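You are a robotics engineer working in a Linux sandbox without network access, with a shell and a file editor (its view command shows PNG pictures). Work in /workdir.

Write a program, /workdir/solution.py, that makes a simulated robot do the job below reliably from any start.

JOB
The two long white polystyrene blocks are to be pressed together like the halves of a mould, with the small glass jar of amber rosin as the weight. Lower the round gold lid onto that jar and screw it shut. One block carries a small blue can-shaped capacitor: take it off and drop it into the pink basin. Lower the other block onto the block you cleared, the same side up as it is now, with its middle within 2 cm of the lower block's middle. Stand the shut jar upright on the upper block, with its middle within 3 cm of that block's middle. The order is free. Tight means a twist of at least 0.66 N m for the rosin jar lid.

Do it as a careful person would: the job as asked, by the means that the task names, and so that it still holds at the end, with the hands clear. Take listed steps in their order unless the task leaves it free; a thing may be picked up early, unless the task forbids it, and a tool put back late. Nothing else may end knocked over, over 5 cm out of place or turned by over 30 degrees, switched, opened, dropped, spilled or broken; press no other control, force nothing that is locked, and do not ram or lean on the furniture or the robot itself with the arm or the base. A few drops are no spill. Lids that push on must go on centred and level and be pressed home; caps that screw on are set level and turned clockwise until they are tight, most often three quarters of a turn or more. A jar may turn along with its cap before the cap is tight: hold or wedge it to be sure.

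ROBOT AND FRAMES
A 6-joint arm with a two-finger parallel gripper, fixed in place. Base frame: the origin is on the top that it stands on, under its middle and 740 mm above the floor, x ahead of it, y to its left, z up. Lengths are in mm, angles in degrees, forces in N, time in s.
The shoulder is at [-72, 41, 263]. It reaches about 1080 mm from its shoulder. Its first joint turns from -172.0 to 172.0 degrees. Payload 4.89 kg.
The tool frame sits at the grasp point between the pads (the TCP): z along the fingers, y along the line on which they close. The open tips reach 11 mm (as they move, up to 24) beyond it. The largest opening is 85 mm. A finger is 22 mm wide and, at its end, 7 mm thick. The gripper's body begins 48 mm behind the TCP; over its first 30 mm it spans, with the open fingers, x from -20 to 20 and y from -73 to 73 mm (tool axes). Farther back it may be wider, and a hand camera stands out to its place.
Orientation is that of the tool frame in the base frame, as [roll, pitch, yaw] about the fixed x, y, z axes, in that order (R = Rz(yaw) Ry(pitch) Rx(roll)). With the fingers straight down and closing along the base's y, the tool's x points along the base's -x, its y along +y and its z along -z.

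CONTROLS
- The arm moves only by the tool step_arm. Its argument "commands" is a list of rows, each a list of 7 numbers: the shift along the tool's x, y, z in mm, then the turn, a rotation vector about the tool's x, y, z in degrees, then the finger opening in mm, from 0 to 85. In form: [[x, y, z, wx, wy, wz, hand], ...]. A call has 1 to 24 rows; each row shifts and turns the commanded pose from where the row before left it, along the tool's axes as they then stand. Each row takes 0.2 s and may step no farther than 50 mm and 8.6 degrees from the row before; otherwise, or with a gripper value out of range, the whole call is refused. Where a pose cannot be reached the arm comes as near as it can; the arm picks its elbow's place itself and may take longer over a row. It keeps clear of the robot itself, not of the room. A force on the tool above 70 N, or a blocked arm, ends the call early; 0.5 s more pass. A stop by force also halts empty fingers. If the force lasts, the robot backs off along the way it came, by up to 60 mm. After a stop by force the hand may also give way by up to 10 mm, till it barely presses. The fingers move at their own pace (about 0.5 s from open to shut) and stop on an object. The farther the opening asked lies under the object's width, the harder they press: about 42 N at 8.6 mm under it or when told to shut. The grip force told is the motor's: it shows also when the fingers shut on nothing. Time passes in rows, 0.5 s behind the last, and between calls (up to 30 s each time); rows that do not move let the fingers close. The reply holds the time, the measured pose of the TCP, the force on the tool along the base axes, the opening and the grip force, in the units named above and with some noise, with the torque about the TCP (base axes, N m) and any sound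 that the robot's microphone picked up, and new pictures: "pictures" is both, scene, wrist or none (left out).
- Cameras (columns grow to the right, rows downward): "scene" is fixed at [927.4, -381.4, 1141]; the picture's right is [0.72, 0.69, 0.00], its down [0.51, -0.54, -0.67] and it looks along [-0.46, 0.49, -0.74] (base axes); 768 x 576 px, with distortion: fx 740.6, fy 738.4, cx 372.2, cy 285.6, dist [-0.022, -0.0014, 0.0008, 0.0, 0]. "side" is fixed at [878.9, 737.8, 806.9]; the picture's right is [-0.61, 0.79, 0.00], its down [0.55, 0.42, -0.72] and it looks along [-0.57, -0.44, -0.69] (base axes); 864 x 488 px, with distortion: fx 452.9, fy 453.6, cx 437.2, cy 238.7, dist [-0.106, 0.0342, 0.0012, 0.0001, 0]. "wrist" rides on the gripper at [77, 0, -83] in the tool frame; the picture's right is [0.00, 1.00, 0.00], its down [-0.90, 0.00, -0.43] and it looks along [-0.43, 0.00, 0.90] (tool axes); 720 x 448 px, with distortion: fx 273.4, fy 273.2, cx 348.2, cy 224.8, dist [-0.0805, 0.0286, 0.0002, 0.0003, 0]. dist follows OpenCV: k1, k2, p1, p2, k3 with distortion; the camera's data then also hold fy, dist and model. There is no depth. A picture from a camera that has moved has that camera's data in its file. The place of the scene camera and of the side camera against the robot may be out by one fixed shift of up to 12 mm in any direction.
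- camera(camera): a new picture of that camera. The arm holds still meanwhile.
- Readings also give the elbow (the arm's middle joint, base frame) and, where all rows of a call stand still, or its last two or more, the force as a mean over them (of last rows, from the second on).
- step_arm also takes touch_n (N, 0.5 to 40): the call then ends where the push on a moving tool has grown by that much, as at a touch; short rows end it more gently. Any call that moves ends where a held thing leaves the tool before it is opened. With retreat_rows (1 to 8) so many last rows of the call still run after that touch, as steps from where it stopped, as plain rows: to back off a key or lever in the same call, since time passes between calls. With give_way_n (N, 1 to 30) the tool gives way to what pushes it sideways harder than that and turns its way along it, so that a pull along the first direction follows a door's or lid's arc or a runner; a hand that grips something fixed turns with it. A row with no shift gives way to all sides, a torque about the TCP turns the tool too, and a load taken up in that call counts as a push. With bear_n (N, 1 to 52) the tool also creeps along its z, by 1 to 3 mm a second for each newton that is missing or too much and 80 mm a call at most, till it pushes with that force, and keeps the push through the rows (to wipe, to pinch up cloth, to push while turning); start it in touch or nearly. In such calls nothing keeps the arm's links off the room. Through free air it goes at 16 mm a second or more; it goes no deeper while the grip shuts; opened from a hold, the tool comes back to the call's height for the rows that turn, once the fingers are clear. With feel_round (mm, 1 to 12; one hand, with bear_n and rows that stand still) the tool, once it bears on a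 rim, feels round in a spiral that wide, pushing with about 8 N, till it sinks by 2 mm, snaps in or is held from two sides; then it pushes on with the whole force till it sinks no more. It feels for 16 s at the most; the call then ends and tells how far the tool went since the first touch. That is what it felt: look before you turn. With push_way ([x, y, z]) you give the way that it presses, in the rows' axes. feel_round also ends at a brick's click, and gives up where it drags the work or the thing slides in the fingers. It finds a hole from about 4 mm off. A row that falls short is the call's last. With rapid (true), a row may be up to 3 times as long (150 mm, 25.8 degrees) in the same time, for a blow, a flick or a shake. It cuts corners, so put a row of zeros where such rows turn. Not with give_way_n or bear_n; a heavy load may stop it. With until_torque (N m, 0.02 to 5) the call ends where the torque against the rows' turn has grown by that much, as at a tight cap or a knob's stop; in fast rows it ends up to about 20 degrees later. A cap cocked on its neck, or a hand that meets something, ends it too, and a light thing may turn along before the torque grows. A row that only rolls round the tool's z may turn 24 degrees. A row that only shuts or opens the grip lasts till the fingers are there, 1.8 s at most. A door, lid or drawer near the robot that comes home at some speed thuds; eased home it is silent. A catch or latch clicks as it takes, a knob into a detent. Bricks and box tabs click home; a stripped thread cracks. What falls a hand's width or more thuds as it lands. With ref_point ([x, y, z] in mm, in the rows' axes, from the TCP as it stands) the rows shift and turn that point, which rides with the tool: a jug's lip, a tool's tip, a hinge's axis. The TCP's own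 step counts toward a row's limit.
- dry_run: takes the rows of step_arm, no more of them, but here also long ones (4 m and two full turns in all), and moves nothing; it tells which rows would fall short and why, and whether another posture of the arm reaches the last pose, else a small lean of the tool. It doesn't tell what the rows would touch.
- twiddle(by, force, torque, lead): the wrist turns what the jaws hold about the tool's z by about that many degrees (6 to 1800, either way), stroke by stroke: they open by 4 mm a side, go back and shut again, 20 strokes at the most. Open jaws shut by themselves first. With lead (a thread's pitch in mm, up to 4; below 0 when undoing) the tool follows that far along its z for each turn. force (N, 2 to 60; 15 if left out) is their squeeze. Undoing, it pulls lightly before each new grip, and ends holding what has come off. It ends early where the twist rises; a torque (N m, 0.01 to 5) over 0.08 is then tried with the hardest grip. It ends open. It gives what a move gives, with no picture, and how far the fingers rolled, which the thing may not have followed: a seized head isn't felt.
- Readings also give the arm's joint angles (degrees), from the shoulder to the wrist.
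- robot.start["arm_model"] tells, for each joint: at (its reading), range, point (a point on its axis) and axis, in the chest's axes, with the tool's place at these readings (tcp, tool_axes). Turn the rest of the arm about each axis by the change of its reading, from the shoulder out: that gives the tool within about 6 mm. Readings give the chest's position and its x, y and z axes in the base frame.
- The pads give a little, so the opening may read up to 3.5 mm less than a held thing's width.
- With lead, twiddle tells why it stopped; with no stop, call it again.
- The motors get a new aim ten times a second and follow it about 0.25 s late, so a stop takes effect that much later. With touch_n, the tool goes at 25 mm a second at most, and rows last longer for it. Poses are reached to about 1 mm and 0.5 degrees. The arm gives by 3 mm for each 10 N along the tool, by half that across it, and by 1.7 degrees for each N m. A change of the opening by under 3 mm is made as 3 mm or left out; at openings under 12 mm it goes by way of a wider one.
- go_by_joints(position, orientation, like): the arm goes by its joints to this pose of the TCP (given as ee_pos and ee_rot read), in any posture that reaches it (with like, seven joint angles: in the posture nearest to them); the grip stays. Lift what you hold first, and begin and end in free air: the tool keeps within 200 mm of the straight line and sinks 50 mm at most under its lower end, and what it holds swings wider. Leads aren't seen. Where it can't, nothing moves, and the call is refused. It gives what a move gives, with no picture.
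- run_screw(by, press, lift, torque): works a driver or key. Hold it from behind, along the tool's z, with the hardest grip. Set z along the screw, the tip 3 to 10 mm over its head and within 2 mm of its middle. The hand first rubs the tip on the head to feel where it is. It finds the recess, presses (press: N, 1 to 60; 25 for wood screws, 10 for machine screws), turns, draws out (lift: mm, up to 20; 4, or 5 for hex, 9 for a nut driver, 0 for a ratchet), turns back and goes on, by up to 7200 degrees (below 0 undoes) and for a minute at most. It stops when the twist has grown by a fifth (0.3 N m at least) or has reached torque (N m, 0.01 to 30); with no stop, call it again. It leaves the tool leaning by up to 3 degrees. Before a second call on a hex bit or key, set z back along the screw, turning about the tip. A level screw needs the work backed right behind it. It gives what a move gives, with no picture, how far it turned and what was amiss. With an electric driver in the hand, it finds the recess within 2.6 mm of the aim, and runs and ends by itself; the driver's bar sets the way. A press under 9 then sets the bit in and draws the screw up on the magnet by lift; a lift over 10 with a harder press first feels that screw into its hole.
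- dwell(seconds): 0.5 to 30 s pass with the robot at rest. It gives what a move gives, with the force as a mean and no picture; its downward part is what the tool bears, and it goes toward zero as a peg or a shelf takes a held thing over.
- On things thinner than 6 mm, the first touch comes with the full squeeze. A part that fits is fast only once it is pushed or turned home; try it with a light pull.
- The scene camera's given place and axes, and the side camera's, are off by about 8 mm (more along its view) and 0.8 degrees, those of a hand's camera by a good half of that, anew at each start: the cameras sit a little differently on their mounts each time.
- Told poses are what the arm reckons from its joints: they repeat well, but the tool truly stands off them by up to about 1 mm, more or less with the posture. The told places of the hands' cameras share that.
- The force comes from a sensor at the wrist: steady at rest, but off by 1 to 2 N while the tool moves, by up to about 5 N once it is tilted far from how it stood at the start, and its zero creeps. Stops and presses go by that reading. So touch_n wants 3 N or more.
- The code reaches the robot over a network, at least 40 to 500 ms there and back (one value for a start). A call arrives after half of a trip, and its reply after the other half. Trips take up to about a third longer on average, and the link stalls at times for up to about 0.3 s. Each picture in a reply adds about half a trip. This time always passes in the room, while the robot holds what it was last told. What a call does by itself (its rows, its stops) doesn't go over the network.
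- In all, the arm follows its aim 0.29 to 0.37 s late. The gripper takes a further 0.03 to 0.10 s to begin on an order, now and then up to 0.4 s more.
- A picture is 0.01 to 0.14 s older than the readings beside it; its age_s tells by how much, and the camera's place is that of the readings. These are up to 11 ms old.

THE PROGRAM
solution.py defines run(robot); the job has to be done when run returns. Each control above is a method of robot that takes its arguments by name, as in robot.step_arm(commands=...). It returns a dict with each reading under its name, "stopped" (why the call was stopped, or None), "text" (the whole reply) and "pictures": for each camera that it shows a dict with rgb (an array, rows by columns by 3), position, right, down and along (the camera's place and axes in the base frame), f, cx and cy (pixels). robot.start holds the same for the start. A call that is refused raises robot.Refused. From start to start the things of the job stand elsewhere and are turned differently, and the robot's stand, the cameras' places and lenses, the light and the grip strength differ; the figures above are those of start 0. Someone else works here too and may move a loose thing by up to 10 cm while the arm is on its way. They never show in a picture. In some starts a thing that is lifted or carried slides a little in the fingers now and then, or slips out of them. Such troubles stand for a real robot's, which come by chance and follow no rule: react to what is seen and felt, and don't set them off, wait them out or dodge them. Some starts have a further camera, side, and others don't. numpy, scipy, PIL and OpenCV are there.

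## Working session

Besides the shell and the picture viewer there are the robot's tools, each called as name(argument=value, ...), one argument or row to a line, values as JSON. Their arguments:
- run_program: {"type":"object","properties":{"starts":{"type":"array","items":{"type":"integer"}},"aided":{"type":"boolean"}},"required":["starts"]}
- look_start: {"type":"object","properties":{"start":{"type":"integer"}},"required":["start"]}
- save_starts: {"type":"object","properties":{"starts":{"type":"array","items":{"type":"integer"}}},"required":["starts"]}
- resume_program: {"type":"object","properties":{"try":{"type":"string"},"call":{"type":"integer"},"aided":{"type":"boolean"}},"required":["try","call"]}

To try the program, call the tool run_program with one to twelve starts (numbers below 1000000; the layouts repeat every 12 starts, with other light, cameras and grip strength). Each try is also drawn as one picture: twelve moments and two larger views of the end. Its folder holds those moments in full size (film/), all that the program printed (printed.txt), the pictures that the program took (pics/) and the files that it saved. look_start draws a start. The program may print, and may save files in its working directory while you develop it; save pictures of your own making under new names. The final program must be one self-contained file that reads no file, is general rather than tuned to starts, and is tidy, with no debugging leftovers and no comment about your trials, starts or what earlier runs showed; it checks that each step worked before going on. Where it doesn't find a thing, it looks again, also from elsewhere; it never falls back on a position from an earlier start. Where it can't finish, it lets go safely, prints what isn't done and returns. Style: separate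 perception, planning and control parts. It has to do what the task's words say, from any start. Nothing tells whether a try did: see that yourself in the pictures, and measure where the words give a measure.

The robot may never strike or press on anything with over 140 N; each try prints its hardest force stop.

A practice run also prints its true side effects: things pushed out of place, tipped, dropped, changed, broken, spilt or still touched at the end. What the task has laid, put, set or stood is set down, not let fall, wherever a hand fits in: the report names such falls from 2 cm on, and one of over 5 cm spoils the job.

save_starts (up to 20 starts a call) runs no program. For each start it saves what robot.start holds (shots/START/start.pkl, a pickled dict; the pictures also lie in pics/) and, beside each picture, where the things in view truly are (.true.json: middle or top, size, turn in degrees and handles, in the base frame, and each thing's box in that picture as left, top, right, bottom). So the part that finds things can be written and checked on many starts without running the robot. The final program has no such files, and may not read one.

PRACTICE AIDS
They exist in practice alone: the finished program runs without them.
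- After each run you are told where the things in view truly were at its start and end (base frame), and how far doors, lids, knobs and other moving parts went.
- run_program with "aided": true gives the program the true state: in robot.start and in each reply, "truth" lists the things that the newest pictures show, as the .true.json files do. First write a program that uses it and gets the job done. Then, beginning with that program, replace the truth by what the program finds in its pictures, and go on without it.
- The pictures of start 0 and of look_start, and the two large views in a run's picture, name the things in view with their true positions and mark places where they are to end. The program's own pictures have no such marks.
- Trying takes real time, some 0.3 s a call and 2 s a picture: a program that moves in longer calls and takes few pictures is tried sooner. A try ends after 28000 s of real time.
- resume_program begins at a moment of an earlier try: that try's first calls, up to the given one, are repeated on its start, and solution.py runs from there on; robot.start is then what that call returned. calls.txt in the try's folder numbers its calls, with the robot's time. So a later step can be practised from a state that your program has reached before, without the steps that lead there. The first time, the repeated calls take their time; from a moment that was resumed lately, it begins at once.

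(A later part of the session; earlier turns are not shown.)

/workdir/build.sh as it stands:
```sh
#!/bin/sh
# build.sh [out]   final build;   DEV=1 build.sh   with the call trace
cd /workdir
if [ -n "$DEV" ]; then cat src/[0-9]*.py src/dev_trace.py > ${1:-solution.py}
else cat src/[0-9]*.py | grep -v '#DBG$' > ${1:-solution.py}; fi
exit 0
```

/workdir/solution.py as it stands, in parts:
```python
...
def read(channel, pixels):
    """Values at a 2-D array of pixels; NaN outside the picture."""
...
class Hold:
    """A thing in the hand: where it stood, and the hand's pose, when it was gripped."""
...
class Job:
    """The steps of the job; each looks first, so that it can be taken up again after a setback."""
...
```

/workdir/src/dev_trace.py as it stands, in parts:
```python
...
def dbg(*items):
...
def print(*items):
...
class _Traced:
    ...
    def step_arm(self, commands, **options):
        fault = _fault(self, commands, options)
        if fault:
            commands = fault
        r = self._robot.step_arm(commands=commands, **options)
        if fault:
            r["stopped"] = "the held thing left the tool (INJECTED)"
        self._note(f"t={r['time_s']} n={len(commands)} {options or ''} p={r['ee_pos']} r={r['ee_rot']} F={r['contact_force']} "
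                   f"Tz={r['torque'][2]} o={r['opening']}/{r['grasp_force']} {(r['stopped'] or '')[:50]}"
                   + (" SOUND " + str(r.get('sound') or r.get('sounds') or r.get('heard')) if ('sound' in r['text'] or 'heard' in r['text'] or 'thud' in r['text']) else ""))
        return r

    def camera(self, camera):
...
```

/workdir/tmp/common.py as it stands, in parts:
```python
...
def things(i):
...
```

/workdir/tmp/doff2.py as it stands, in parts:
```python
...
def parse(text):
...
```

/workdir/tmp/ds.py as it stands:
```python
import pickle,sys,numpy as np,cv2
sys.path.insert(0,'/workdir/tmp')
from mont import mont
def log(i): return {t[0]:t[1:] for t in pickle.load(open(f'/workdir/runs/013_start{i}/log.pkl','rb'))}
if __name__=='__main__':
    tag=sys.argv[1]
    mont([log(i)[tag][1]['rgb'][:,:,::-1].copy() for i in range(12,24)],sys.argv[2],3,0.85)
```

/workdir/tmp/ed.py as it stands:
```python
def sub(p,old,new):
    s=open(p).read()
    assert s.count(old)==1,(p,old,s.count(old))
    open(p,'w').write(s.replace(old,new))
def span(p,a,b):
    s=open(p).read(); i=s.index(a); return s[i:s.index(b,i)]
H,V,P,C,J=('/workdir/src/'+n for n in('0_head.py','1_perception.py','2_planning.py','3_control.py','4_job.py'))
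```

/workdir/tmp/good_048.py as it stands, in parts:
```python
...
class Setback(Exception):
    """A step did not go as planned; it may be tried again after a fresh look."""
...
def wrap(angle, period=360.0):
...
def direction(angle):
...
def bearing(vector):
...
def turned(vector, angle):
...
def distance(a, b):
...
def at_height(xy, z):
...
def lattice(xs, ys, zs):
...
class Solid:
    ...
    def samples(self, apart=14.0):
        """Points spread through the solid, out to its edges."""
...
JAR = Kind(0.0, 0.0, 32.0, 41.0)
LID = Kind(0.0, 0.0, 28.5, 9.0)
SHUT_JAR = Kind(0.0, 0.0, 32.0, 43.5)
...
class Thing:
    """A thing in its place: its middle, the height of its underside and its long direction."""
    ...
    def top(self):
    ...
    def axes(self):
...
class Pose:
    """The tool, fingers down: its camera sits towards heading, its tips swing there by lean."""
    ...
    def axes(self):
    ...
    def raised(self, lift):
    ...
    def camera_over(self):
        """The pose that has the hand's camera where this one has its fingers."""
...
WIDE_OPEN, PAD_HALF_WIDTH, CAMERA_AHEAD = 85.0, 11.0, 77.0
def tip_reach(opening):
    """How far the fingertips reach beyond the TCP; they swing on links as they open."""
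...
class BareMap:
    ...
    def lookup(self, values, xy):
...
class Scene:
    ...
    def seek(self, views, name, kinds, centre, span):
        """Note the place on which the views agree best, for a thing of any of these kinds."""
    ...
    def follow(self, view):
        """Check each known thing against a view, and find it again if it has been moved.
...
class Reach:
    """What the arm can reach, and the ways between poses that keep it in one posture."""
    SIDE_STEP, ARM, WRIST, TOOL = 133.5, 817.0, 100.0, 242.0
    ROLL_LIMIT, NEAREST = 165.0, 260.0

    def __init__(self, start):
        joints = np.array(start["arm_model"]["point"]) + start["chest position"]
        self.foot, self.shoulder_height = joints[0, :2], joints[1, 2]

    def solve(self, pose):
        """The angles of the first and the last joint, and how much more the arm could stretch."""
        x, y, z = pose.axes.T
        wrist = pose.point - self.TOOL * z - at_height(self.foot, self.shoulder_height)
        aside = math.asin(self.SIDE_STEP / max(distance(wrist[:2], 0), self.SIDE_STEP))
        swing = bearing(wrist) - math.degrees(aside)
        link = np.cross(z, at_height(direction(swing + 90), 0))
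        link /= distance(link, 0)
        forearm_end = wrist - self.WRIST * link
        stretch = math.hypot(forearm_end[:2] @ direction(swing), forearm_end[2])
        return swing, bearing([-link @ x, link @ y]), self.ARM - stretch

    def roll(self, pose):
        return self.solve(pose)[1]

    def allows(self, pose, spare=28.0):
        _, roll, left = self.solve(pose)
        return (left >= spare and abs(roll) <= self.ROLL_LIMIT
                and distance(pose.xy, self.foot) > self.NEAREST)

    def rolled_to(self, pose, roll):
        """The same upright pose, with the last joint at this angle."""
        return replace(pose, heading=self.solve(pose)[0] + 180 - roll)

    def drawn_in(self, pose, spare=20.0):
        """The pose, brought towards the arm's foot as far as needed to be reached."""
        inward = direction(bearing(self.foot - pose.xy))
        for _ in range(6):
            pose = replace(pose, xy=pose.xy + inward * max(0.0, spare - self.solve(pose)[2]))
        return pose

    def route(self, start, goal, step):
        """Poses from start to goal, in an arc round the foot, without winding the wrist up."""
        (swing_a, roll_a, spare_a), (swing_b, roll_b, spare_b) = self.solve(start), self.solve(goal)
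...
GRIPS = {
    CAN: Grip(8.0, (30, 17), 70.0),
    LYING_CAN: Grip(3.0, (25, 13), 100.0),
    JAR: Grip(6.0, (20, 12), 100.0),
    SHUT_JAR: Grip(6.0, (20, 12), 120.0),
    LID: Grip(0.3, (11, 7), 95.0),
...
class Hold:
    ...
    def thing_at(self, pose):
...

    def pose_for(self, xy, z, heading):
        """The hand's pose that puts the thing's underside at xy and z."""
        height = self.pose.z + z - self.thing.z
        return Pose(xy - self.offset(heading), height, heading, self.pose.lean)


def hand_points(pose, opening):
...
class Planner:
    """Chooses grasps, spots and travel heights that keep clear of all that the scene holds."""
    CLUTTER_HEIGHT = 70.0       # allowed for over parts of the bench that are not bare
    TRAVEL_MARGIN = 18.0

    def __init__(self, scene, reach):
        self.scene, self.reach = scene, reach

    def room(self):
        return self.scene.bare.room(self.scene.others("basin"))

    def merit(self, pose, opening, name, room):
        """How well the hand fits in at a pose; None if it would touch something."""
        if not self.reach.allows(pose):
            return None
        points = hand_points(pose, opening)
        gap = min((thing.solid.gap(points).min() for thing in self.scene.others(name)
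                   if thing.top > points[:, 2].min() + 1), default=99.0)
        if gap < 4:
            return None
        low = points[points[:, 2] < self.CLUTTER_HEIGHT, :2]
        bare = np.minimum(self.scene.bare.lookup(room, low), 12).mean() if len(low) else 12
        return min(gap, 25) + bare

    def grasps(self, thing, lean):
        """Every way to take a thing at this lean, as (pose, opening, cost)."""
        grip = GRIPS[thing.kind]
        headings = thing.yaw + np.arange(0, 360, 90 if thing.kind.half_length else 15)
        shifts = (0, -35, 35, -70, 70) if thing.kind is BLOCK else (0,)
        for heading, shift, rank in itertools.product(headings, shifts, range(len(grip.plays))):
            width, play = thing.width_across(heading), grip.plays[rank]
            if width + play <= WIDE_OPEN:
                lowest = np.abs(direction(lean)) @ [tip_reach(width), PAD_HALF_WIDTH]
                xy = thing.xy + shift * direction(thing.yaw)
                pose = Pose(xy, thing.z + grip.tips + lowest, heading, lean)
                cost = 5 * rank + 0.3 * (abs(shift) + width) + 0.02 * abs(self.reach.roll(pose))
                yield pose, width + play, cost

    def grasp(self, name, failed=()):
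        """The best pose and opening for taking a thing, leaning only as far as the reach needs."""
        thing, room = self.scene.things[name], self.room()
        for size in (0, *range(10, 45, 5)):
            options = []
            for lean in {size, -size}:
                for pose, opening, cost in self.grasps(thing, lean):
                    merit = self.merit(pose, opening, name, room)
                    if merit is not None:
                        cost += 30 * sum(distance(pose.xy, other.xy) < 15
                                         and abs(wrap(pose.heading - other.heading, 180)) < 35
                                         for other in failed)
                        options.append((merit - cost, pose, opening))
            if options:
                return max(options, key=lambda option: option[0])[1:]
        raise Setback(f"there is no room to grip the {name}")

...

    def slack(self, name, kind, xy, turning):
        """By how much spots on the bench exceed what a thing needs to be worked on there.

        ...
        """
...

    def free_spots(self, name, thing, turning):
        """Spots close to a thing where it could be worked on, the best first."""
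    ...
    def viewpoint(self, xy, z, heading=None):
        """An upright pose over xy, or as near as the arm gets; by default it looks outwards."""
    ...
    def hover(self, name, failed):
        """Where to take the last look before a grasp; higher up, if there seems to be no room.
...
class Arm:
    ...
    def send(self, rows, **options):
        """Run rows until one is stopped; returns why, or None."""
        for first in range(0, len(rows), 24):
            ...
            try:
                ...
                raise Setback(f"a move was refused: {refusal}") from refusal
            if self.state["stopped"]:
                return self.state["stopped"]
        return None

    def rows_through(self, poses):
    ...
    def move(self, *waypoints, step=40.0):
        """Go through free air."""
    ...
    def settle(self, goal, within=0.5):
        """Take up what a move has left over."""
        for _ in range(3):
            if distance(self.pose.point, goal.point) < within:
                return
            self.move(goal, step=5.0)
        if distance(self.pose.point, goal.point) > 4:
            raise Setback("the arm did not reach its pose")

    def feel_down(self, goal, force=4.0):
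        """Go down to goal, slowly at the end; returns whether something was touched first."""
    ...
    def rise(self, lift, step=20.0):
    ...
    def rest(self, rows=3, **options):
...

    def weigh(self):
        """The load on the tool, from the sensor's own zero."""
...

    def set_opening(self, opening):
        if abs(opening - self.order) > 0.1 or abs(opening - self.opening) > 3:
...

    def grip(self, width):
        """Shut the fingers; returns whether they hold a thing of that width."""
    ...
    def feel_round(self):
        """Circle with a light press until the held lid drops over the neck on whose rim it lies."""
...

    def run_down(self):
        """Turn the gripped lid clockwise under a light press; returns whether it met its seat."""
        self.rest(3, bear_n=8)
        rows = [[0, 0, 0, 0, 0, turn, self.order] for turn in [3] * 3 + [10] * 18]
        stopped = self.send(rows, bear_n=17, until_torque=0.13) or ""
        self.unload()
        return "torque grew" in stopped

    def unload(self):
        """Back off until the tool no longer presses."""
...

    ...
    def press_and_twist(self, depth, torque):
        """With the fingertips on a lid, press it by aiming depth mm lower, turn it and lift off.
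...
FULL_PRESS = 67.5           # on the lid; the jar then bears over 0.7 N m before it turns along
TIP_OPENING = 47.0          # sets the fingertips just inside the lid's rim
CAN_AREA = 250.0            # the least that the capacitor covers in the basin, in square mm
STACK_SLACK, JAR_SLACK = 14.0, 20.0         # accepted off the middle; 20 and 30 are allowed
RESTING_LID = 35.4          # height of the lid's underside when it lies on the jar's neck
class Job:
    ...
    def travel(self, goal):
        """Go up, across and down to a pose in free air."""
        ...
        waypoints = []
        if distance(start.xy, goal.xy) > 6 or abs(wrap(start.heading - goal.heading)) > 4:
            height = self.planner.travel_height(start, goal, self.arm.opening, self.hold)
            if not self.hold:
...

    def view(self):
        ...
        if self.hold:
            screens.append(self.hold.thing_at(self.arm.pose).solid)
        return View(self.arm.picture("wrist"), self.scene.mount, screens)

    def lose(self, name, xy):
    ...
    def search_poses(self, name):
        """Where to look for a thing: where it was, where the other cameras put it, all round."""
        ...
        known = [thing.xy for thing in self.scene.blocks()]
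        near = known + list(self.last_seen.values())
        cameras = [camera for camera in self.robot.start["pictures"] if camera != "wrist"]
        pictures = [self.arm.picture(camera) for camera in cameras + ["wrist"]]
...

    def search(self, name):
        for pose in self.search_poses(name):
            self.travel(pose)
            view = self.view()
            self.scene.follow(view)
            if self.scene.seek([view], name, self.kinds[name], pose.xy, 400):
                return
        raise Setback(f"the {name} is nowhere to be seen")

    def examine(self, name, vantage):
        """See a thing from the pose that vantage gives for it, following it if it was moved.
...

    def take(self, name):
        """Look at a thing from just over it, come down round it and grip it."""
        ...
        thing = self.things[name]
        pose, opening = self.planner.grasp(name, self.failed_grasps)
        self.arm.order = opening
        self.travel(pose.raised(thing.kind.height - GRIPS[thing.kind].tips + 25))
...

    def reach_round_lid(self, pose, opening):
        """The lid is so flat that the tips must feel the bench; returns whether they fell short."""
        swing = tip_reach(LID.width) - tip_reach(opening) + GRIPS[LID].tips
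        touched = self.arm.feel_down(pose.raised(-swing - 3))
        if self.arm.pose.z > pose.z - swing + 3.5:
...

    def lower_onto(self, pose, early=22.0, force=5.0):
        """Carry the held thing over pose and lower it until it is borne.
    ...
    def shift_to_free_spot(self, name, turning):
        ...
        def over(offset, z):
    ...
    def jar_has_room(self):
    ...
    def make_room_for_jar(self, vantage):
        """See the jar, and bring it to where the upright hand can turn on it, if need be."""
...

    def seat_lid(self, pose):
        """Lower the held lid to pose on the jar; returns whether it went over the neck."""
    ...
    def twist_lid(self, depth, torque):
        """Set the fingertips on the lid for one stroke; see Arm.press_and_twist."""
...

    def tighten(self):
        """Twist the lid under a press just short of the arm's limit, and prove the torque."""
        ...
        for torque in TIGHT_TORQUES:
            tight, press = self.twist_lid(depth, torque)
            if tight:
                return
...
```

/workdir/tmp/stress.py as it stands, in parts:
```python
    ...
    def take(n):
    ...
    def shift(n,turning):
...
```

```bash
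cd /workdir && rm -rf tmp/src_048 && cp -r src tmp/src_048
grep -h "#   top" runs/04[1-9]*/trace.txt | awk '{print $3}' | sort -n | uniq -c | tr -s ' ' | tr '\n' ';'; echo
python - <<'E'
import sys; sys.path.insert(0,'tmp')
from ed import *
# ---------------- planning
sub(P, span(P,'    ROLL_LIMIT, NEAREST = 165.0, 260.0','    def roll(self, pose):'), '''    ROLL_LIMIT, NEAREST = 165.0, 260.0
    SWING_LIMITS = (-105.0, 118.0)      # farther round, the arm would meet the robot's body

    def __init__(self, start):
        joints = np.array(start["arm_model"]["point"]) + start["chest position"]
        self.foot = joints[0, :2]
        self.hub = at_height(self.foot, joints[1, 2])

    def wrist(self, pose):
        """The first joint's angle, and the wrist's three corners from the hand to the forearm."""
        z = pose.axes[:, 2]
        outer = pose.point - self.TOOL * z
        aside = math.asin(self.SIDE_STEP / max(distance(outer[:2], self.foot), self.SIDE_STEP))
        swing = bearing(outer - self.hub) - math.degrees(aside)
        side = at_height(direction(swing + 90), 0)
        link = np.cross(z, side)
        inner = outer - self.WRIST * link / distance(link, 0)
        return swing, np.array([outer, inner, inner - self.SIDE_STEP * side])

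    def solve(self, pose):
        """The angles of the first and the last joint, and how much more the arm could stretch."""
        swing, (outer, inner, forearm_end) = self.wrist(pose)
        x, y, _ = pose.axes.T @ (outer - inner)
        return swing, bearing([-x, y]), self.ARM - distance(forearm_end, self.hub)

    def underside(self, pose):
        """Points under the wrist, which comes low when the hand leans."""
        corners = self.wrist(pose)[1]
        line = np.linspace(corners[:-1], corners[1:], 4).reshape(-1, 1, 3)
        return (line + lattice((-40, 0, 40), (-40, 0, 40), -42)).reshape(-1, 3)

''')
sub(P,'''        _, roll, left = self.solve(pose)
        return (left >= spare and abs(roll) <= self.ROLL_LIMIT
                and distance(pose.xy, self.foot) > self.NEAREST)
''','''        swing, roll, left = self.solve(pose)
        return (left >= spare and abs(roll) <= self.ROLL_LIMIT
                and self.SWING_LIMITS[0] <= swing <= self.SWING_LIMITS[1]
                and distance(pose.xy, self.foot) > self.NEAREST)
''')
sub(P,'''        """The pose, brought towards the arm's foot as far as needed to be reached."""
        inward =''','''        """The pose, brought round and towards the arm's foot as far as needed to be reached."""
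        swing = self.solve(pose)[0]
        back = np.clip(swing, *self.SWING_LIMITS) - swing
        pose = replace(pose, xy=self.foot + turned(pose.xy - self.foot, back))
        inward =''')
sub(P,'''    def pose_for(self, xy, z, heading):''','''    def solid_at(self, pose):
        """The thing's body, which tilts with the hand if that leans otherwise than it did."""
        turn, solid = pose.axes @ self.pose.axes.T, self.thing.solid
        centre = pose.point + turn @ (solid.centre - self.pose.point)
        return replace(solid, centre=centre, axes=turn @ solid.axes)

    def pose_for(self, xy, z, heading):''')
sub(P,'''    TRAVEL_MARGIN = 18.0

''','''    TRAVEL_MARGIN = 18.0
    LEANS = (0, 10, 15, 20, 25, 30, 35, 40)
    # The two leans between which a flat thing comes onto its edge; the camera limits the second.
    FLAT_LEAN, EDGE_LEAN = 55.0, -39.0

''')
sub(P,'''    def merit(self, pose, opening, name, room):''','''    def arm_points(self, pose, opening):
        return np.vstack([hand_points(pose, opening), self.reach.underside(pose)])

    def merit(self, pose, opening, name, room):''')
sub(P,'''        points = hand_points(pose, opening)
        gap = min(''','''        points = self.arm_points(pose, opening)
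        gap = min(''')
sub(P,'''        if gap < 4:
            return None
        low = points[points[:, 2] < self.CLUTTER_HEIGHT, :2]
        bare = np.minimum(self.scene.bare.lookup(room, low), 12).mean() if len(low) else 12
        return min(gap, 25) + bare
''','''        if gap < 4 or self.reach.underside(pose)[:, 2].min() < self.CLUTTER_HEIGHT:
            return None
        low = points[points[:, 2] < self.CLUTTER_HEIGHT, :2]
        bare = np.minimum(self.scene.bare.lookup(room, low), 12).mean() if len(low) else 12
        return min(gap, 25) + bare * (1 + abs(pose.lean) / 10)
''')
sub(P,'''                lowest = np.abs(direction(lean)) @ [tip_reach(width), PAD_HALF_WIDTH]
                xy = thing.xy + shift * direction(thing.yaw)
                pose = Pose(xy, thing.z + grip.tips + lowest, heading, lean)
''','''                lowest, ahead = turned([tip_reach(width), -PAD_HALF_WIDTH], abs(lean))
                back = math.copysign(max(0.0, ahead - 2), lean)     # keeps the pads' corners on it
                xy = thing.xy + shift * direction(thing.yaw) - back * direction(heading)
                pose = Pose(xy, thing.z + grip.tips + lowest, heading, lean)
''')
sub(P,'''    def grasp(self, name, failed=()):
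        """The best pose and opening for taking a thing, leaning only as far as the reach needs."""
        thing, room = self.scene.things[name], self.room()
        for size in (0, *range(10, 45, 5)):
            options = []
            for lean in {size, -size}:
''','''    def grasp(self, name, failed=(), steep=False):
        """The best pose and opening for taking a thing, leaning only as far as the reach needs.

        A steep grasp is the first move in turning the thing over.
        """
        thing, room = self.scene.things[name], self.room()
        for leans in [{self.FLAT_LEAN}] if steep else [{size, -size} for size in self.LEANS]:
            options = []
            for lean in leans:
''')
sub(P,'''    def slack(self, name, kind, xy, turning):''','''    def on_edge(self, hold):
        """The best pose for standing a steeply gripped thing on its edge, and for taking it again."""
        room, options = self.room(), []
        for heading in range(0, 360, 15):
            body = hold.solid_at(Pose(np.zeros(2), 0.0, heading, self.EDGE_LEAN))
            height = -body.samples()[:, 2].min()
            for xy in self.free_spots(hold.name, hold.thing, turning=True):
                poses = (Pose(xy - body.centre[:2], height, heading, self.EDGE_LEAN),
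                         Pose(xy, height, heading))
                merits = [self.merit(pose, hold.opening, hold.name, room) for pose in poses]
                if None not in merits:
                    cost = 0.02 * (abs(self.reach.roll(poses[0])) + distance(xy, hold.thing.xy))
                    options.append((sum(merits) - cost, poses[0]))
        if not options:
            raise Setback(f"there is no room to turn the {hold.name} over")
        return max(options, key=lambda option: option[0])[1]

    def slack(self, name, kind, xy, turning):''')
sub(P,'''            points = hand_points(pose, opening)
            if hold:
                points = np.vstack([points, hold.thing_at(pose).solid.samples()])
''','''            points = self.arm_points(pose, opening)
            if hold:
                points = np.vstack([points, hold.solid_at(pose).samples()])
''')
# ---------------- control
sub(C,'''        """Run rows until one is stopped; returns why, or None."""''','''        """Run rows until one is stopped or falls short; returns why it was stopped, or None."""''')
sub(C,'''            if self.state["stopped"]:
                return self.state["stopped"]
        return None
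''','''            if self.state["stopped"] or "out of reach" in self.state["text"]:
                return self.state["stopped"]
        return None
''')
sub(C,'''            if distance(self.pose.point, goal.point) < within:
                return
            self.move(goal, step=5.0)
''','''            if within <= distance(self.pose.point, goal.point) < 20:
                self.move(goal, step=5.0)
''')
sub(C,span(C,'    def weigh(self):','    def set_opening'),'')
sub(C,span(C,'    def run_down(self):','    def unload'),'''    def run_down(self):
        """Turn the gripped lid clockwise under a light press until it meets its seat."""
        self.rest(3, bear_n=8)
        rows = [[0, 0, 0, 0, 0, turn, self.order] for turn in [3] * 3 + [10] * 18]
        self.send(rows, bear_n=17, until_torque=0.13)
        self.unload()

''')
# ---------------- job
sub(J,'''        if distance(start.xy, goal.xy) > 6 or abs(wrap(start.heading - goal.heading)) > 4:
''','''        turn = abs(wrap(start.heading - goal.heading)) + abs(start.lean - goal.lean)
        if distance(start.xy, goal.xy) > 6 or turn > 4:
''')
sub(J,'self.hold.thing_at(self.arm.pose).solid)','self.hold.solid_at(self.arm.pose))')
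sub(J,'''        near = known + list(self.last_seen.values())
''','''        near = [self.last_seen[name]] if name in self.last_seen else known
''')
sub(J,'''    def search(self, name):
        for pose in self.search_poses(name):
            self.travel(pose)
            view = self.view()
            self.scene.follow(view)
            if self.scene.seek([view], name, self.kinds[name], pose.xy, 400):
''','''    def search(self, name):
        """A lost thing is only accepted near where it was, since clutter can look much like it."""
        for pose in self.search_poses(name):
            self.travel(pose)
            view = self.view()
            self.scene.follow(view)
            centre = self.last_seen.get(name, pose.xy)
            if self.scene.seek([view], name, self.kinds[name], centre, 400):
''')
sub(J,'    def take(self, name):','    def take(self, name, steep=False):')
sub(J,'self.planner.grasp(name, self.failed_grasps)\n','self.planner.grasp(name, self.failed_grasps, steep)\n')
sub(J,'''        swing = tip_reach(LID.width) - tip_reach(opening) + GRIPS[LID].tips
''','''        swing = (tip_reach(LID.width) - tip_reach(opening)) * direction(pose.lean)[0]
        swing += GRIPS[LID].tips
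''')
sub(J,span(J,'    def seat_lid(self, pose):','    def tighten(self):'),'''    def lid_is_upside_down(self):
        """Feel for the lid's top with the fingertips together; in its hollow they meet nothing."""
        self.arm.set_opening(WIDE_OPEN)
        self.examine("lid", lambda _: self.planner.hover("lid", ()))
        self.arm.order = PROBE_OPENING
        pose = replace(self.planner.grasp("lid")[0], z=LID.height + tip_reach(PROBE_OPENING))
        self.travel(pose.raised(15))
        self.arm.settle(pose.raised(15), 1.0)
        touched = self.arm.feel_down(pose.raised(-5))
        dbg("probe", touched, round(self.arm.pose.z - pose.z, 1))  #DBG
        self.arm.rise(30)
        return not touched

    def turn_lid_over(self):
        """Stand the lid on its rim with one swing of the hand, and tip it over with a second."""
        self.shift_to_free_spot("lid", turning=True)
        self.take("lid", steep=True)
        self.arm.rise(30)
        self.lower_onto(self.planner.on_edge(self.hold))
        hold, self.hold, standing = self.hold, None, self.arm.pose
        upright = Pose(hold.solid_at(standing).centre[:2], LID.radius + 10, standing.heading)
        self.lose("lid", upright.xy)
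        self.arm.set_opening(hold.opening)
        self.arm.move(upright)
        if self.arm.grip(LID.width):
            tipped = replace(upright, lean=standing.lean)
            self.arm.move(upright.raised(5), tipped.raised(5))
            self.arm.feel_down(tipped.raised(-12))
        self.arm.set_opening(hold.opening)
        self.arm.rise(40)

    def take_lid(self):
        """Get the lid into the upright hand, its top up even if it has had a fall."""
        for _ in range(4):
            if "lid" not in self.things:
                self.search("lid")
            if self.planner.grasp("lid")[0].lean:
                self.shift_to_free_spot("lid", turning=False)
            elif "lid" in self.last_seen and self.lid_is_upside_down():
                self.turn_lid_over()
            else:
                self.take("lid")
                break
        if not self.hold or abs(self.hold.pose.lean) > 3:
            raise Setback("the lid does not lie top up within the upright hand's reach")

    def screw_lid_on(self):
        """Take the lid, lower it onto the jar's neck and run it down to its seat."""
        self.take_lid()
        self.examine("jar", lambda jar: self.reach.rolled_to(
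            Pose(jar.xy, 125.0, 0.0), -100.0).camera_over())
        if not self.jar_has_room():
            raise Setback("the jar has been moved to where it cannot be shut")
        jar = self.things["jar"]
        pose = self.hold.pose_for(jar.xy, RESTING_LID, self.arm.pose.heading)
        self.kinds["jar"] = [JAR, SHUT_JAR]
        self.lower_onto(pose, early=14.0, force=3.5)
        dbg("lid on", np.round(self.arm.pose.point - pose.point, 1))  #DBG
        if self.arm.pose.z > pose.z + 2:
            self.arm.feel_round()
        self.arm.run_down()
        dbg("run down", round(wrap(pose.heading - self.arm.pose.heading)), round(self.arm.pose.z - pose.z, 1))  #DBG
        self.hold, self.last_seen["lid"] = None, jar.xy
        self.things["jar"] = replace(jar, kind=SHUT_JAR)
        self.arm.set_opening(76.0)
        self.arm.rise(30)

    def touch_lid(self):
        """Set the fingertips on the jar's lid; returns whether it is down over the neck."""
        def on_lid(jar):
            return self.reach.rolled_to(Pose(jar.xy, jar.top + tip_reach(TIP_OPENING), 0.0), -30.0)

        self.make_room_for_jar(lambda jar: on_lid(jar).raised(80))
        pose = on_lid(self.things["jar"])
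        self.arm.order = TIP_OPENING
        self.arm.move(pose.raised(10), step=25.0)
        self.arm.settle(pose.raised(10), 0.8)
        if not self.arm.feel_down(pose.raised(-7)) or self.arm.pose.z < pose.z - 3:
            raise Setback("the fingers do not meet the lid on the jar")
        dbg("top", round(self.arm.pose.z - pose.z, 1))  #DBG
        return self.arm.pose.z < pose.z + 3

    def shut_jar(self):
        """Put the lid on; one that has stayed up on the jar's rim is taken off for another try."""
        def above(jar):
            return self.planner.viewpoint(jar.xy, jar.top + 170)

        self.make_room_for_jar(above)
        if self.things["jar"].kind is JAR:
            self.screw_lid_on()
            self.examine("jar", above)
        if self.things["jar"].kind is JAR:
            raise Setback("the lid is not on the jar")
        seated = self.touch_lid()
        self.arm.rise(20)
        if not seated:
            self.things["jar"] = replace(self.things["jar"], kind=JAR)
            self.things["lid"] = Thing(LID, self.things["jar"].xy, JAR.height)
            self.shift_to_free_spot("lid", turning=False)
            raise Setback("the lid has not dropped over the jar's neck")
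        self.kinds["jar"] = [SHUT_JAR]
        self.things.pop("lid", None)

''')
sub(J,'''            tight, press = self.twist_lid(depth, torque)
''','''            if not self.touch_lid():
                raise Setback("the lid does not sit level on the jar")
            tight, press = self.arm.press_and_twist(depth, torque)
''')
sub(J,'''TIP_OPENING = 47.0          # sets the fingertips just inside the lid's rim
''','''TIP_OPENING = 47.0          # sets the fingertips just inside the lid's rim
PROBE_OPENING = 14.0        # lets both fingertips into the lid's hollow
''')
E
./build.sh tmp/cand.py; python - <<'E'
import importlib.util,pickle,numpy as np,time
def load(p):
    s=importlib.util.spec_from_file_location(p.replace('/','_')[:-3],p); m=importlib.util.module_from_spec(s); import sys; sys.modules[s.name]=m; s.loader.exec_module(m); return m
a,b=load('tmp/good_048.py'),load('tmp/cand.py')
st=pickle.load(open('shots/7/start.pkl','rb'))
ra,rb=a.Reach(st),b.Reach(st)
rng=np.random.default_rng(0); worst=np.zeros(3)
for _ in range(2000):
    xy=rng.uniform(-900,900,2)
    if np.linalg.norm(xy-ra.foot)<420: continue
    args=(xy,rng.uniform(0,400),rng.uniform(0,360),rng.uniform(-55,55))
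    worst=np.maximum(worst,np.abs(np.array(ra.solve(a.Pose(*args)))-rb.solve(b.Pose(*args))))
print('solve old vs new',worst)
for l in (0,20,40,55,-30): print(l, b.turned([b.tip_reach(57),-11],abs(l)), np.abs(b.direction(l))@[b.tip_reach(57),11])
E
cat tmp/stress.py
```

```text
 1 -1.5; 1 -1.2; 4 -1.1; 1 -1.0; 2 -0.9; 1 -0.8; 1 -0.7; 9 -0.6; 12 -0.5; 19 -0.4; 10 -0.3; 11 -0.2; 12 -0.1; 10 -0.0; 6 0.1; 4 0.2; 3 0.3; 2 0.4; 5 0.5; 1 0.6; 2 0.7;
solve old vs new [0.00000000e+00 5.68434189e-14 4.54747351e-13]
0 [ 19.57127075 -11.        ] 19.571270750288278
20 [22.15320028 -3.64285   ] 22.15320028003134
40 [22.06312691  4.15368147] 22.063126909587258
55 [20.23629222  9.72250564] 20.236292218990727
-30 [22.44921765  0.25935593] 22.44921765409298
from common import *
from multiprocessing import Pool
import collections
votes=np.load('bare.npy'); U=BareMap(np.zeros(2)); bare0=(votes>0.42)|((votes>0.1)&(U.cells[...,0]>-420)&(U.cells[...,0]<0)&(np.abs(U.cells[...,1])<140))
st=pickle.load(open('/workdir/shots/0/start.pkl','rb')); R=Reach(st)
def one(seed):
    g=np.random.default_rng(seed)
    d=g.choice(eval(os.environ.get("DS","[520,570,620,670,720,770]"))); a=g.choice([0,45,90,-45,-90]); Rm=np.array([direction(a),direction(a+90)]); low=d*direction(a)
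    W=lambda x,y: low+np.array([x,y],float)@Rm
    while True:
        j=np.array([g.uniform(64,300),g.uniform(-200,110)])
        if distance(j,[250,-50])>64 and distance(W(*j),R.foot)<960: break
    ux=min(g.uniform(350,470)-d,-85)
    S=Scene(); T=S.things
    T.update(L=Thing(BLOCK,low,0,a+90),U=Thing(BLOCK,W(ux,g.uniform(-15,45)),0,a+90),jar=Thing(JAR,W(*j)),lid=Thing(LID,W(250,-50)),basin=Thing(BASIN,W(-260,-295)),can=Thing(CAN,low,90.))
    S.bare=BareMap(low); S.bare.bare=U.lookup(bare0,(S.bare.cells-low)@Rm.T)
    for n in('U','jar'): S.bare.bare&=T[n].gap(S.bare.cells)>5
    P=Planner(S,R); log=[]; stage=''
    def take(n):
        pose,o=P.grasp(n); h=Hold(n,T[n],pose,o)
        if pose.lean: log.append(f'{n}lean{pose.lean}')
        del T[n]; return h
    def shift(n,turning):
        h=take(n); p=P.release(h,P.free_spots(n,h.thing,turning),0.0); T[n]=replace(h.thing_at(p),z=0.0); log.append(n+'shift')
        S.bare.bare|=U.lookup(bare0,(S.bare.cells-low)@Rm.T)&(h.thing.gap(S.bare.cells)<8)&(T[n].gap(S.bare.cells)>5)
    room=lambda: P.slack('jar',T['jar'].kind,T['jar'].xy,True)>-4
    try:
        stage='can'; take('can')
        stage='jarroom'
        if not room(): shift('jar',True)
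        if not room(): raise Setback('still no room')
        stage='lid'
        if P.grasp('lid')[0].lean: shift('lid',False)
        h=take('lid')
        if h.pose.lean: raise Setback('lid lean')
        stage='seat'
        if not room(): raise Setback('no room')
        p=R.rolled_to(Pose(T['jar'].xy,125.,0.),-100.)
        sp=[R.solve(q)[2] for q in (p.camera_over(),replace(p,z=55.),R.rolled_to(replace(p,z=145.),-30))]
        if min(sp)<15: raise Setback(f'spare {np.round(sp)}')
        T['jar']=replace(T['jar'],kind=SHUT_JAR)
        stage='stack'; h=take('U'); p=P.release(h,[low],90.,(a+90,a+270)); T['U']=replace(h.thing_at(p),z=90.)
        stage='weigh'; h=take('jar'); p=P.release(h,[T['U'].xy],180.,(a,a+180))
    except Setback as e:
        return seed,False,f'{stage}: {e} d{d} a{a} jar{np.round(j)} ux{ux:.0f} {log}'
    return seed,True,' '.join(log)
if __name__=='__main__':
    with Pool(os.cpu_count()) as p: res=p.map(one,range(int(sys.argv[1])))
    print(collections.Counter(r[2] for r in res if r[1]).most_common(20))
    bad=[r for r in res if not r[1]]; print(len(bad),'bad of',len(res))
    for r in bad[:30]: print(r[0],r[2])
```

```bash
cd /workdir && cmp solution.py tmp/good_048.py && echo "solution = good_048"
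cat tmp/common.py; nproc; python - <<'E'
s=open('/workdir/tmp/stress.py').read()
s=s.replace("        h=take('lid')\n        if h.pose.lean","""        if os.environ.get('FLIP'):
            stage='flip'; shift('lid',True)
            pose,o=P.grasp('lid',steep=True); h=Hold('lid',T['lid'],pose,o); del T['lid']
            e=P.on_edge(h); room_=P.room()
            def exposed(p):
                pts=P.arm_points(p,o); off=S.bare.lookup(room_,pts[:,:2])<=0
                return int(pts[off,2].min(initial=99)//20*20)
            log[:]=[f'flip{exposed(pose)}/{exposed(e)}']
            T['lid']=Thing(LID,h.solid_at(e).centre[:2])
            if P.grasp('lid')[0].lean: log.append('again'); shift('lid',False)
        h=take('lid')
        if h.pose.lean""")
s=s.replace("a=g.choice([0,45,90,-45,-90])","a=g.choice([0,45,90,-45])")
open('/workdir/tmp/stress.py','w').write(s)
E
```

```text
solution = good_048
import sys,pickle,time,os
os.system('/workdir/build.sh /workdir/tmp/sol.py')
sys.path.insert(0,'/workdir/tmp')
from sol import *
import sol
from truth import load
from ds import log,mont
TR=pickle.load(open('/workdir/tmp/truth.pkl','rb'))
np.set_printoptions(precision=1,sign="+",floatmode="fixed",suppress=True,linewidth=170)
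def hand(st):
    R=Rotation.from_euler('xyz',st['ee_rot'],degrees=True).as_matrix(); w=st['opening']/2; t=11
    B=[((0,0,-63),(20,73,15))]+[b for s in(-1,1) for b in (((0,s*(w+4),t-19),(11,4,19)),((0,s*(w+12),t-50),(14,14,12)))]
    return [Solid(R@np.array(c)+st['ee_pos'],R,np.array(h,float)) for c,h in B]
def wview(entry,mount=np.zeros(6)):
    st,p,T=entry; return View(p,mount,hand(st))
def things(i):
    T=TR[i%12]; y=T['yaw']+90
    return dict(lower=Thing(BLOCK,T['lower'],0,y),upper=Thing(BLOCK,T['upper'],0,y),jar=Thing(JAR,T['jar']),lid=Thing(LID,T['lid']),can=Thing(CAN,T['cap'],90),basin=Thing(BASIN,T['basin']))
def draw(v,ths=(),z=1,edges=True):
    im=cv2.resize(np.ascontiguousarray(v.picture['rgb'][:,:,::-1]),None,fx=z,fy=z,interpolation=cv2.INTER_CUBIC)
    for t in ths:
        for q in v.project(expected_edges(v,t)[0][:,:3]): cv2.circle(im,tuple(int(round(c)) for c in np.clip((q+.5)*z-.5,-99,9999)),1,(0,0,255),-1)
        if edges:
            for q in Edges(v,t,2.5,()).pixels: cv2.circle(im,tuple(int(round(c)) for c in (q+.5)*z-.5),1,(0,255,0),-1)
    return im
import json,glob,re
def mount_of(run):
    for l in open(f'/workdir/runs/{run}/trace.txt'):
        if l.startswith('#') and 'mount' in l: m=np.array([float(x) for x in l.split('[')[1].split(']')[0].split()])
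    return m
def views_of(run):
    """{call number: (View, Pose, opening, truth text)} for the wrist pictures of a traced run"""
    files=sorted(glob.glob(f'/workdir/runs/{run}/pics/*_wrist.json'),key=lambda f:int(f.split('/')[-1].split('_')[0]))[1:]
    out={}; k=0; st=None; m=np.zeros(6)
    for l in open(f'/workdir/runs/{run}/trace.txt'):
        if l.startswith('#'):
            if 'mount' in l: m=np.array([float(x) for x in l.split('[')[1].split(']')[0].split()])
            continue
        g=re.search(r'p=(\[.*?\]) r=(\[.*?\]).* o=([\d.]+)',l)
        if g: st=dict(ee_pos=eval(g[1]),ee_rot=eval(g[2]),opening=float(g[3]))
        elif ': wrist' in l:
            if k<len(files): out[int(l.split()[0])]=(files[k],st,m,l.split(': ',1)[1].strip())
            k+=1
    return out
def load_view(entry):
    f,st,m,_=entry
    p=json.load(open(f)); p={k:(np.array(v) if isinstance(v,list) else v) for k,v in p.items()}
    p['rgb']=cv2.imread(f[:-4]+'png')[:,:,::-1]
    return View(p,m,hand(st) if st else ())
2
```

```bash
cd /workdir/tmp && time python stress.py 150 2>&1 | cut -c1-260 | head -20; time FLIP=1 python stress.py 60 2>&1 | cut -c1-400 | head -20
```

```text
[('jarshift', 47), ('', 30), ('jarshift lidlean-10 lidshift', 14), ('jarlean-10 jarshift', 10), ('lidlean-10 lidshift', 7), ('jarshift lidlean-40 lidshift', 7), ('jarlean-10 jarshift lidlean-10 lidshift', 7), ('jarshift lidlean25 lidshift', 4), ('jarshift lidl
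0 bad of 150
[('flip20/80', 52), ('flip20/60', 2), ('flip20/40', 2), ('flip40/80', 2), ('flip40/60', 1)]
1 bad of 60
45 flip: there is no room to grip the lid d770 a90 jar[+175.0  +51.0] ux-316 ['jarlean15', 'jarshift', 'lidlean-40', 'lidshift', 'lidshift']
real	0m52.918s
user	1m34.065s
sys	0m8.314s

real	1m47.893s
user	3m10.131s
sys	0m11.397s
```

```bash
cd /workdir && cat > tmp/flip.py <<'E'

_take_lid = Job.take_lid
def _flip_first(self):
    if not hasattr(self, "flipped"):
        self.flipped = True
        dbg("HOOK flip")
        self.turn_lid_over()
        dbg("HOOK done")
    _take_lid(self)
Job.take_lid = _flip_first
E
python - <<'E'
import sys; sys.path.insert(0,'/workdir/tmp')
from ed import *
sub('/workdir/src/dev_trace.py','''{(r['stopped'] or '')[:50]}"
''','''{(r['stopped'] or '')[:50]}"
                   + (" SHORT " + r['text'].split('out of reach')[1][35:130].replace("\\n", " ") if 'out of reach' in r['text'] else "")
''')
E
DEV=1 ./build.sh && cat tmp/flip.py >> solution.py && python -c "import ast;ast.parse(open('solution.py').read())"
```

```text
(no output)
```

run_program(
  starts=[220,223],
  aided=true,
)

```text
start 220: the program ran to its end; ended at 417 s after 236 calls; force stops 0; side effects: none; picture: runs/056_start220/film.png
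truly, at the start (base frame, mm): rosin jar middle [469.0, 533.0, 21.0], turned -53.0 degrees; dead capacitor middle [368.0, 368.0, 108.0], turned -135.0 degrees; scrap basin middle [392.0, -24.0, 52.0], turned -135.0 degrees; polystyrene packing block middle [276.0, 286.0, 45.0], turned -135.0 degrees; polystyrene packing block middle [368.0, 368.0, 45.0], turned -135.0 degrees; memory stick middle [483.0, 250.0, 35.0], turned -135.0 degrees; usb hub middle [463.0, 230.0, 9.0], turned -135.0 degrees
truly, at the end (base frame, mm): rosin jar middle [368.0, 371.0, 200.0], turned -151.0 degrees; dead capacitor middle [363.0, -40.0, 22.0], turned 124.0 degrees; scrap basin middle [392.0, -24.0, 52.0], turned -135.0 degrees; polystyrene packing block middle [370.0, 371.0, 135.0], turned -135.0 degrees; polystyrene packing block middle [368.0, 368.0, 45.0], turned -135.0 degrees; rosin jar lid middle [368.0, 371.0, 219.0], turned -180.0 degrees; memory stick middle [483.0, 250.0, 35.0], turned -135.0 degrees; usb hub middle [463.0, 230.0, 9.0], turned -135.0 degrees
truly, parts that move: up arrow key slides from 0 (shut) to 1 (open) mm: -0 at the start, -0 to -0 on the way, -0 at the end; slash key slides from 0 (shut) to 1 (open) mm: -0 at the start, -0 to -0 on the way, -0 at the end; lamp switch slides from 0 (shut) to 12 (open) mm: 12 at the start, 12 to 12 on the way, 12 at the end; enter key slides from 0 (shut) to 1 (open) mm: -0 at the start, -0 to -0 on the way, -0 at the end; open bracket key slides from 0 (shut) to 1 (open) mm: -0 at the start, -0 to -0 on the way, -0 at the end; del key slides from 0 (shut) to 1 (open) mm: -0 at the start, -0 to -0 on the way, -0 at the end; minus key slides from 0 (shut) to 1 (open) mm: -0 at the start, -0 to -0 on the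 way, -0 at the end; letter p key slides from 0 (shut) to 1 (open) mm: -0 at the start, -0 to -0 on the way, -0 at the end
The job is done.

start 223: the program ran to its end; ended at 403 s after 224 calls; force stops 0; side effects: none; picture: runs/056_start223/film.png
truly, at the start (base frame, mm): rosin jar middle [590.0, -715.0, 21.0], turned 136.0 degrees; dead capacitor middle [544.0, -544.0, 108.0], turned 135.0 degrees; scrap basin middle [152.0, -569.0, 52.0], turned 135.0 degrees; polystyrene packing block middle [301.0, -234.0, 45.0], turned 135.0 degrees; polystyrene packing block middle [544.0, -544.0, 45.0], turned 135.0 degrees
truly, at the end (base frame, mm): rosin jar middle [546.0, -544.0, 200.0], turned -52.0 degrees; dead capacitor middle [138.0, -537.0, 22.0], turned 16.0 degrees; scrap basin middle [152.0, -569.0, 52.0], turned 135.0 degrees; polystyrene packing block middle [545.0, -544.0, 135.0], turned 135.0 degrees; polystyrene packing block middle [544.0, -545.0, 45.0], turned 135.0 degrees; rosin jar lid middle [546.0, -544.0, 219.0], turned -114.0 degrees; memory stick middle [426.0, -660.0, 35.0], turned 135.0 degrees; usb hub middle [407.0, -640.0, 9.0], turned 135.0 degrees
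truly, parts that move: up arrow key slides from 0 (shut) to 1 (open) mm: -0 at the start, -0 to -0 on the way, -0 at the end; slash key slides from 0 (shut) to 1 (open) mm: -0 at the start, -0 to -0 on the way, -0 at the end; close bracket key slides from 0 (shut) to 1 (open) mm: -0 at the start, -0 to -0 on the way, -0 at the end; enter key slides from 0 (shut) to 1 (open) mm: -0 at the start, -0 to -0 on the way, -0 at the end; equals key slides from 0 (shut) to 1 (open) mm: -0 at the start, -0 to -0 on the way, -0 at the end; lamp switch slides from 0 (shut) to 12 (open) mm: 12 at the start, 12 to 12 on the way, 12 at the end; forward arrow key slides from 0 (shut) to 1 (open) mm: -0 at the start, -0 to -0 on the way, -0 at the end; quote key slides from 0 (shut) to 1 (open) mm: -0 at the start, -0 to -0 on the way, -0 at the end
The job is done.
```

```bash
cd /workdir && for r in 056_start220 056_start223; do echo == $r; grep -nE "^#|SHORT" runs/$r/trace.txt | cut -c1-150 | grep -vE "twist|litter|mount" | tr '\n' '|'; echo; done; n=$(grep -B1 "HOOK flip" runs/056_start223/trace.txt | head -1 | awk '{print $1}'); python tmp/tr.py 056_start223 $((n+16)) $((n+50)) | cut -c1-210
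```

```text
== 056_start220
56:#   HOOK flip|85:#   HOOK done|93:#   probe False -4.9|132:#   probe False -4.8|170:#   probe True -1.2|183:#   lid on [ 0.4 -0.1  0.1]|186:#   run down 84 -1.1|198:#   top -1.4|204:#   top -1.4|214:#   top -1.6|237:#   stack 2.9880690394361276|252:#   end 1.7747264553290734 180.0 2.495692193899408|253:#   PRINT The job is done.|
== 056_start223
59:#   HOOK flip|91:#   HOOK done|99:#   probe False -5.2|141:#   probe True -0.5|157:#   lid on [ 0.2 -0.7  5.3]|159:#   feel None|163:#   run down 110 -1.7|172:#   top -0.5|178:#   top -0.5|187:#   top -0.8|196:#   top -0.9|205:#   top -0.8|229:#   stack 1.6999233666392637|244:#   end 1.3243203046268726 180.0 0.9202098205734864|245:#   PRINT The job is done.|
72 take>examine>view wrist J [580, -705, 5] y-151 t0
73 take>travel>move t=129.2 n=11  p=[573.4,-707.9,54.4] r=[-179.7,-55.2,29.3] F=[-0.9,-0.5,-3.0] Tz=-0.03 o=68.0/0.0
74 take>reach_round_lid>feel_down t=132.5 n=13 {touch_n: 4.0} p=[572.6,-708.5,18.2] r=[179.7,-55.2,29.7] F=[-1.2,-0.4,-1.8] Tz=-0.07 o=68.0/0.3 STOP13 force on the tool changed b
75 reach_round_lid>rise>move t=133.5 n=1  p=[572.3,-708.2,20.2] r=[-179.7,-55.1,29.3] F=[-0.9,-0.6,-3.1] Tz=-0.03 o=68.0/0.0
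76 grip>set_opening>rest t=135.7 n=3  p=[572.4,-708.2,20.2] r=[-179.6,-55.1,29.2] F=[-1.0,-0.9,-2.7] Tz=-0.03 o=56.8/24.5
77 turn_lid_over>rise>move t=136.8 n=2  p=[572.5,-708.1,50.2] r=[179.6,-55.2,29.8] F=[-0.7,-0.7,-3.4] Tz=-0.02 o=56.8/24.6
78 lower_onto>travel>move t=144.5 n=23  p=[386.5,-494.4,65.4] r=[180.0,39.0,105.1] F=[-2.4,1.3,0.9] Tz=0.21 o=56.8/24.4
79 lower_onto>settle>move t=145.4 n=1  p=[387.3,-493.4,64.9] r=[-180.0,38.9,105.1] F=[-2.7,1.3,1.8] Tz=0.22 o=56.8/24.2
80 turn_lid_over>lower_onto>feel_down t=148.5 n=12 {touch_n: 5.0} p=[386.3,-493.9,35.2] r=[-180.0,39.1,105.0] F=[-2.9,1.2,1.9] Tz=0.26 o=56.8/24.2 STOP12 force on the tool changed b
81 turn_lid_over>set_opening>rest t=150.0 n=3  p=[386.3,-493.9,35.2] r=[179.9,39.1,105.0] F=[-2.9,1.3,1.3] Tz=0.25 o=68.4/0.0
82 _flip_first>turn_lid_over>move t=151.7 n=5  p=[391.0,-509.5,38.6] r=[-180.0,0.0,104.9] F=[0.1,0.0,0.0] Tz=-0.02 o=68.4/0.0
83 grip>set_opening>rest t=153.8 n=3  p=[391.0,-509.5,38.7] r=[-180.0,-0.1,104.8] F=[-0.3,0.1,0.5] Tz=-0.01 o=56.8/23.9
84 _flip_first>turn_lid_over>move t=155.7 n=6  p=[390.5,-509.4,42.7] r=[-179.5,39.1,105.4] F=[-3.6,1.2,0.2] Tz=0.3 o=56.8/24.5
85 _flip_first>turn_lid_over>feel_down t=158.7 n=8 {touch_n: 4.0} p=[389.2,-513.0,45.2] r=[179.6,39.6,104.8] F=[-2.9,1.4,0.3] Tz=0.23 o=56.8/24.2 STOP8 arm was blocked (forearm on
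86 turn_lid_over>set_opening>rest t=160.2 n=3  p=[389.2,-513.0,45.2] r=[179.7,39.7,104.8] F=[-2.9,1.3,-0.2] Tz=0.23 o=68.4/0.1
87 turn_lid_over>rise>move t=161.3 n=2  p=[389.0,-512.7,85.1] r=[179.6,39.6,104.8] F=[-3.1,1.0,0.2] Tz=0.26 o=68.4/0.1
#   HOOK done
88 search>travel>move t=163.9 n=5  p=[391.6,-510.3,280.1] r=[-179.7,0.0,110.4] F=[0.7,0.3,0.1] Tz=0.0 o=68.4/0.0
89 take_lid>search>view wrist B [300, -234, 45] y135 t0; J [388, -508, 5] y109 t180
90 lid_is_upside_down>set_opening>rest t=166.7 n=3  p=[391.6,-510.2,280.1] r=[-179.7,0.0,110.4] F=[1.1,0.7,0.1] Tz=0.0 o=85.1/0.1
91 examine>travel>move t=168.3 n=4  p=[387.7,-505.6,115.3] r=[180.0,-0.2,104.8] F=[0.5,0.0,0.3] Tz=0.0 o=85.1/0.1
92 lid_is_upside_down>examine>view wrist 
93 lid_is_upside_down>travel>move t=170.4 n=5  p=[387.0,-506.6,47.6] r=[-179.8,0.1,135.3] F=[-0.1,-0.2,0.8] Tz=0.0 o=14.4/0.0
94 take_lid>lid_is_upside_down>feel_down t=172.9 n=9 {touch_n: 4.0} p=[387.8,-507.3,28.0] r=[179.7,0.1,134.7] F=[0.0,-0.3,0.9] Tz=0.01 o=14.4/0.0
#   probe False -5.2
95 lid_is_upside_down>rise>move t=174.0 n=2  p=[387.6,-507.0,58.7] r=[-179.8,0.1,134.7] F=[0.3,-0.2,-0.4] Tz=-0.02 o=14.4/0.2
96 take>set_opening>rest t=175.7 n=3  p=[387.7,-507.0,58.5] r=[-179.8,0.1,134.7] F=[0.3,-0.1,-0.1] Tz=-0.02 o=85.1/0.0
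97 examine>travel>move t=176.9 n=2  p=[387.3,-506.2,114.9] r=[-179.8,0.1,134.7] F=[0.0,-0.2,-0.3] Tz=-0.02 o=85.1/0.0
98 take>examine>view wrist 
99 take>travel>move t=179.0 n=5  p=[387.2,-507.0,53.0] r=[179.7,-0.1,105.3] F=[0.5,0.2,0.7] Tz=-0.01 o=68.4/0.0
100 take>reach_round_lid>feel_down t=182.4 n=13 {touch_n: 4.0} p=[387.8,-507.1,16.5] r=[-179.7,-0.2,105.3] F=[0.0,-0.2,1.7] Tz=0.02 o=68.4/0.2 STOP13 force on the tool changed b
101 reach_round_lid>rise>move t=183.4 n=1  p=[388.0,-507.0,19.4] r=[179.6,0.0,104.8] F=[-0.3,-0.1,0.0] Tz=0.0 o=68.4/0.1
102 grip>set_opening>rest t=184.9 n=3  p=[388.0,-507.0,19.7] r=[179.6,0.0,104.8] F=[0.5,0.2,0.8] Tz=0.0 o=56.8/24.8
103 lower_onto>travel>move t=186.1 n=2  p=[390.9,-505.4,49.5] r=[-179.7,-0.2,105.3] F=[0.3,-0.2,-0.2] Tz=-0.01 o=56.8/24.2
104 lower_onto>settle>move t=187.0 n=1  p=[391.2,-505.4,49.2] r=[180.0,0.2,104.8] F=[0.3,0.7,-0.2] Tz=-0.03 o=56.8/24.4
105 lower_onto>settle>move t=187.9 n=1  p=[392.0,-506.1,50.2] r=[-179.9,0.2,104.8] F=[0.3,-0.1,-0.3] Tz=-0.01 o=56.8/23.9
106 lower_onto>settle>move t=188.8 n=1  p=[390.9,-505.1,49.7] r=[179.9,-0.5,105.3] F=[0.6,-0.2,-0.1] Tz=0.0 o=56.8/24.1
```

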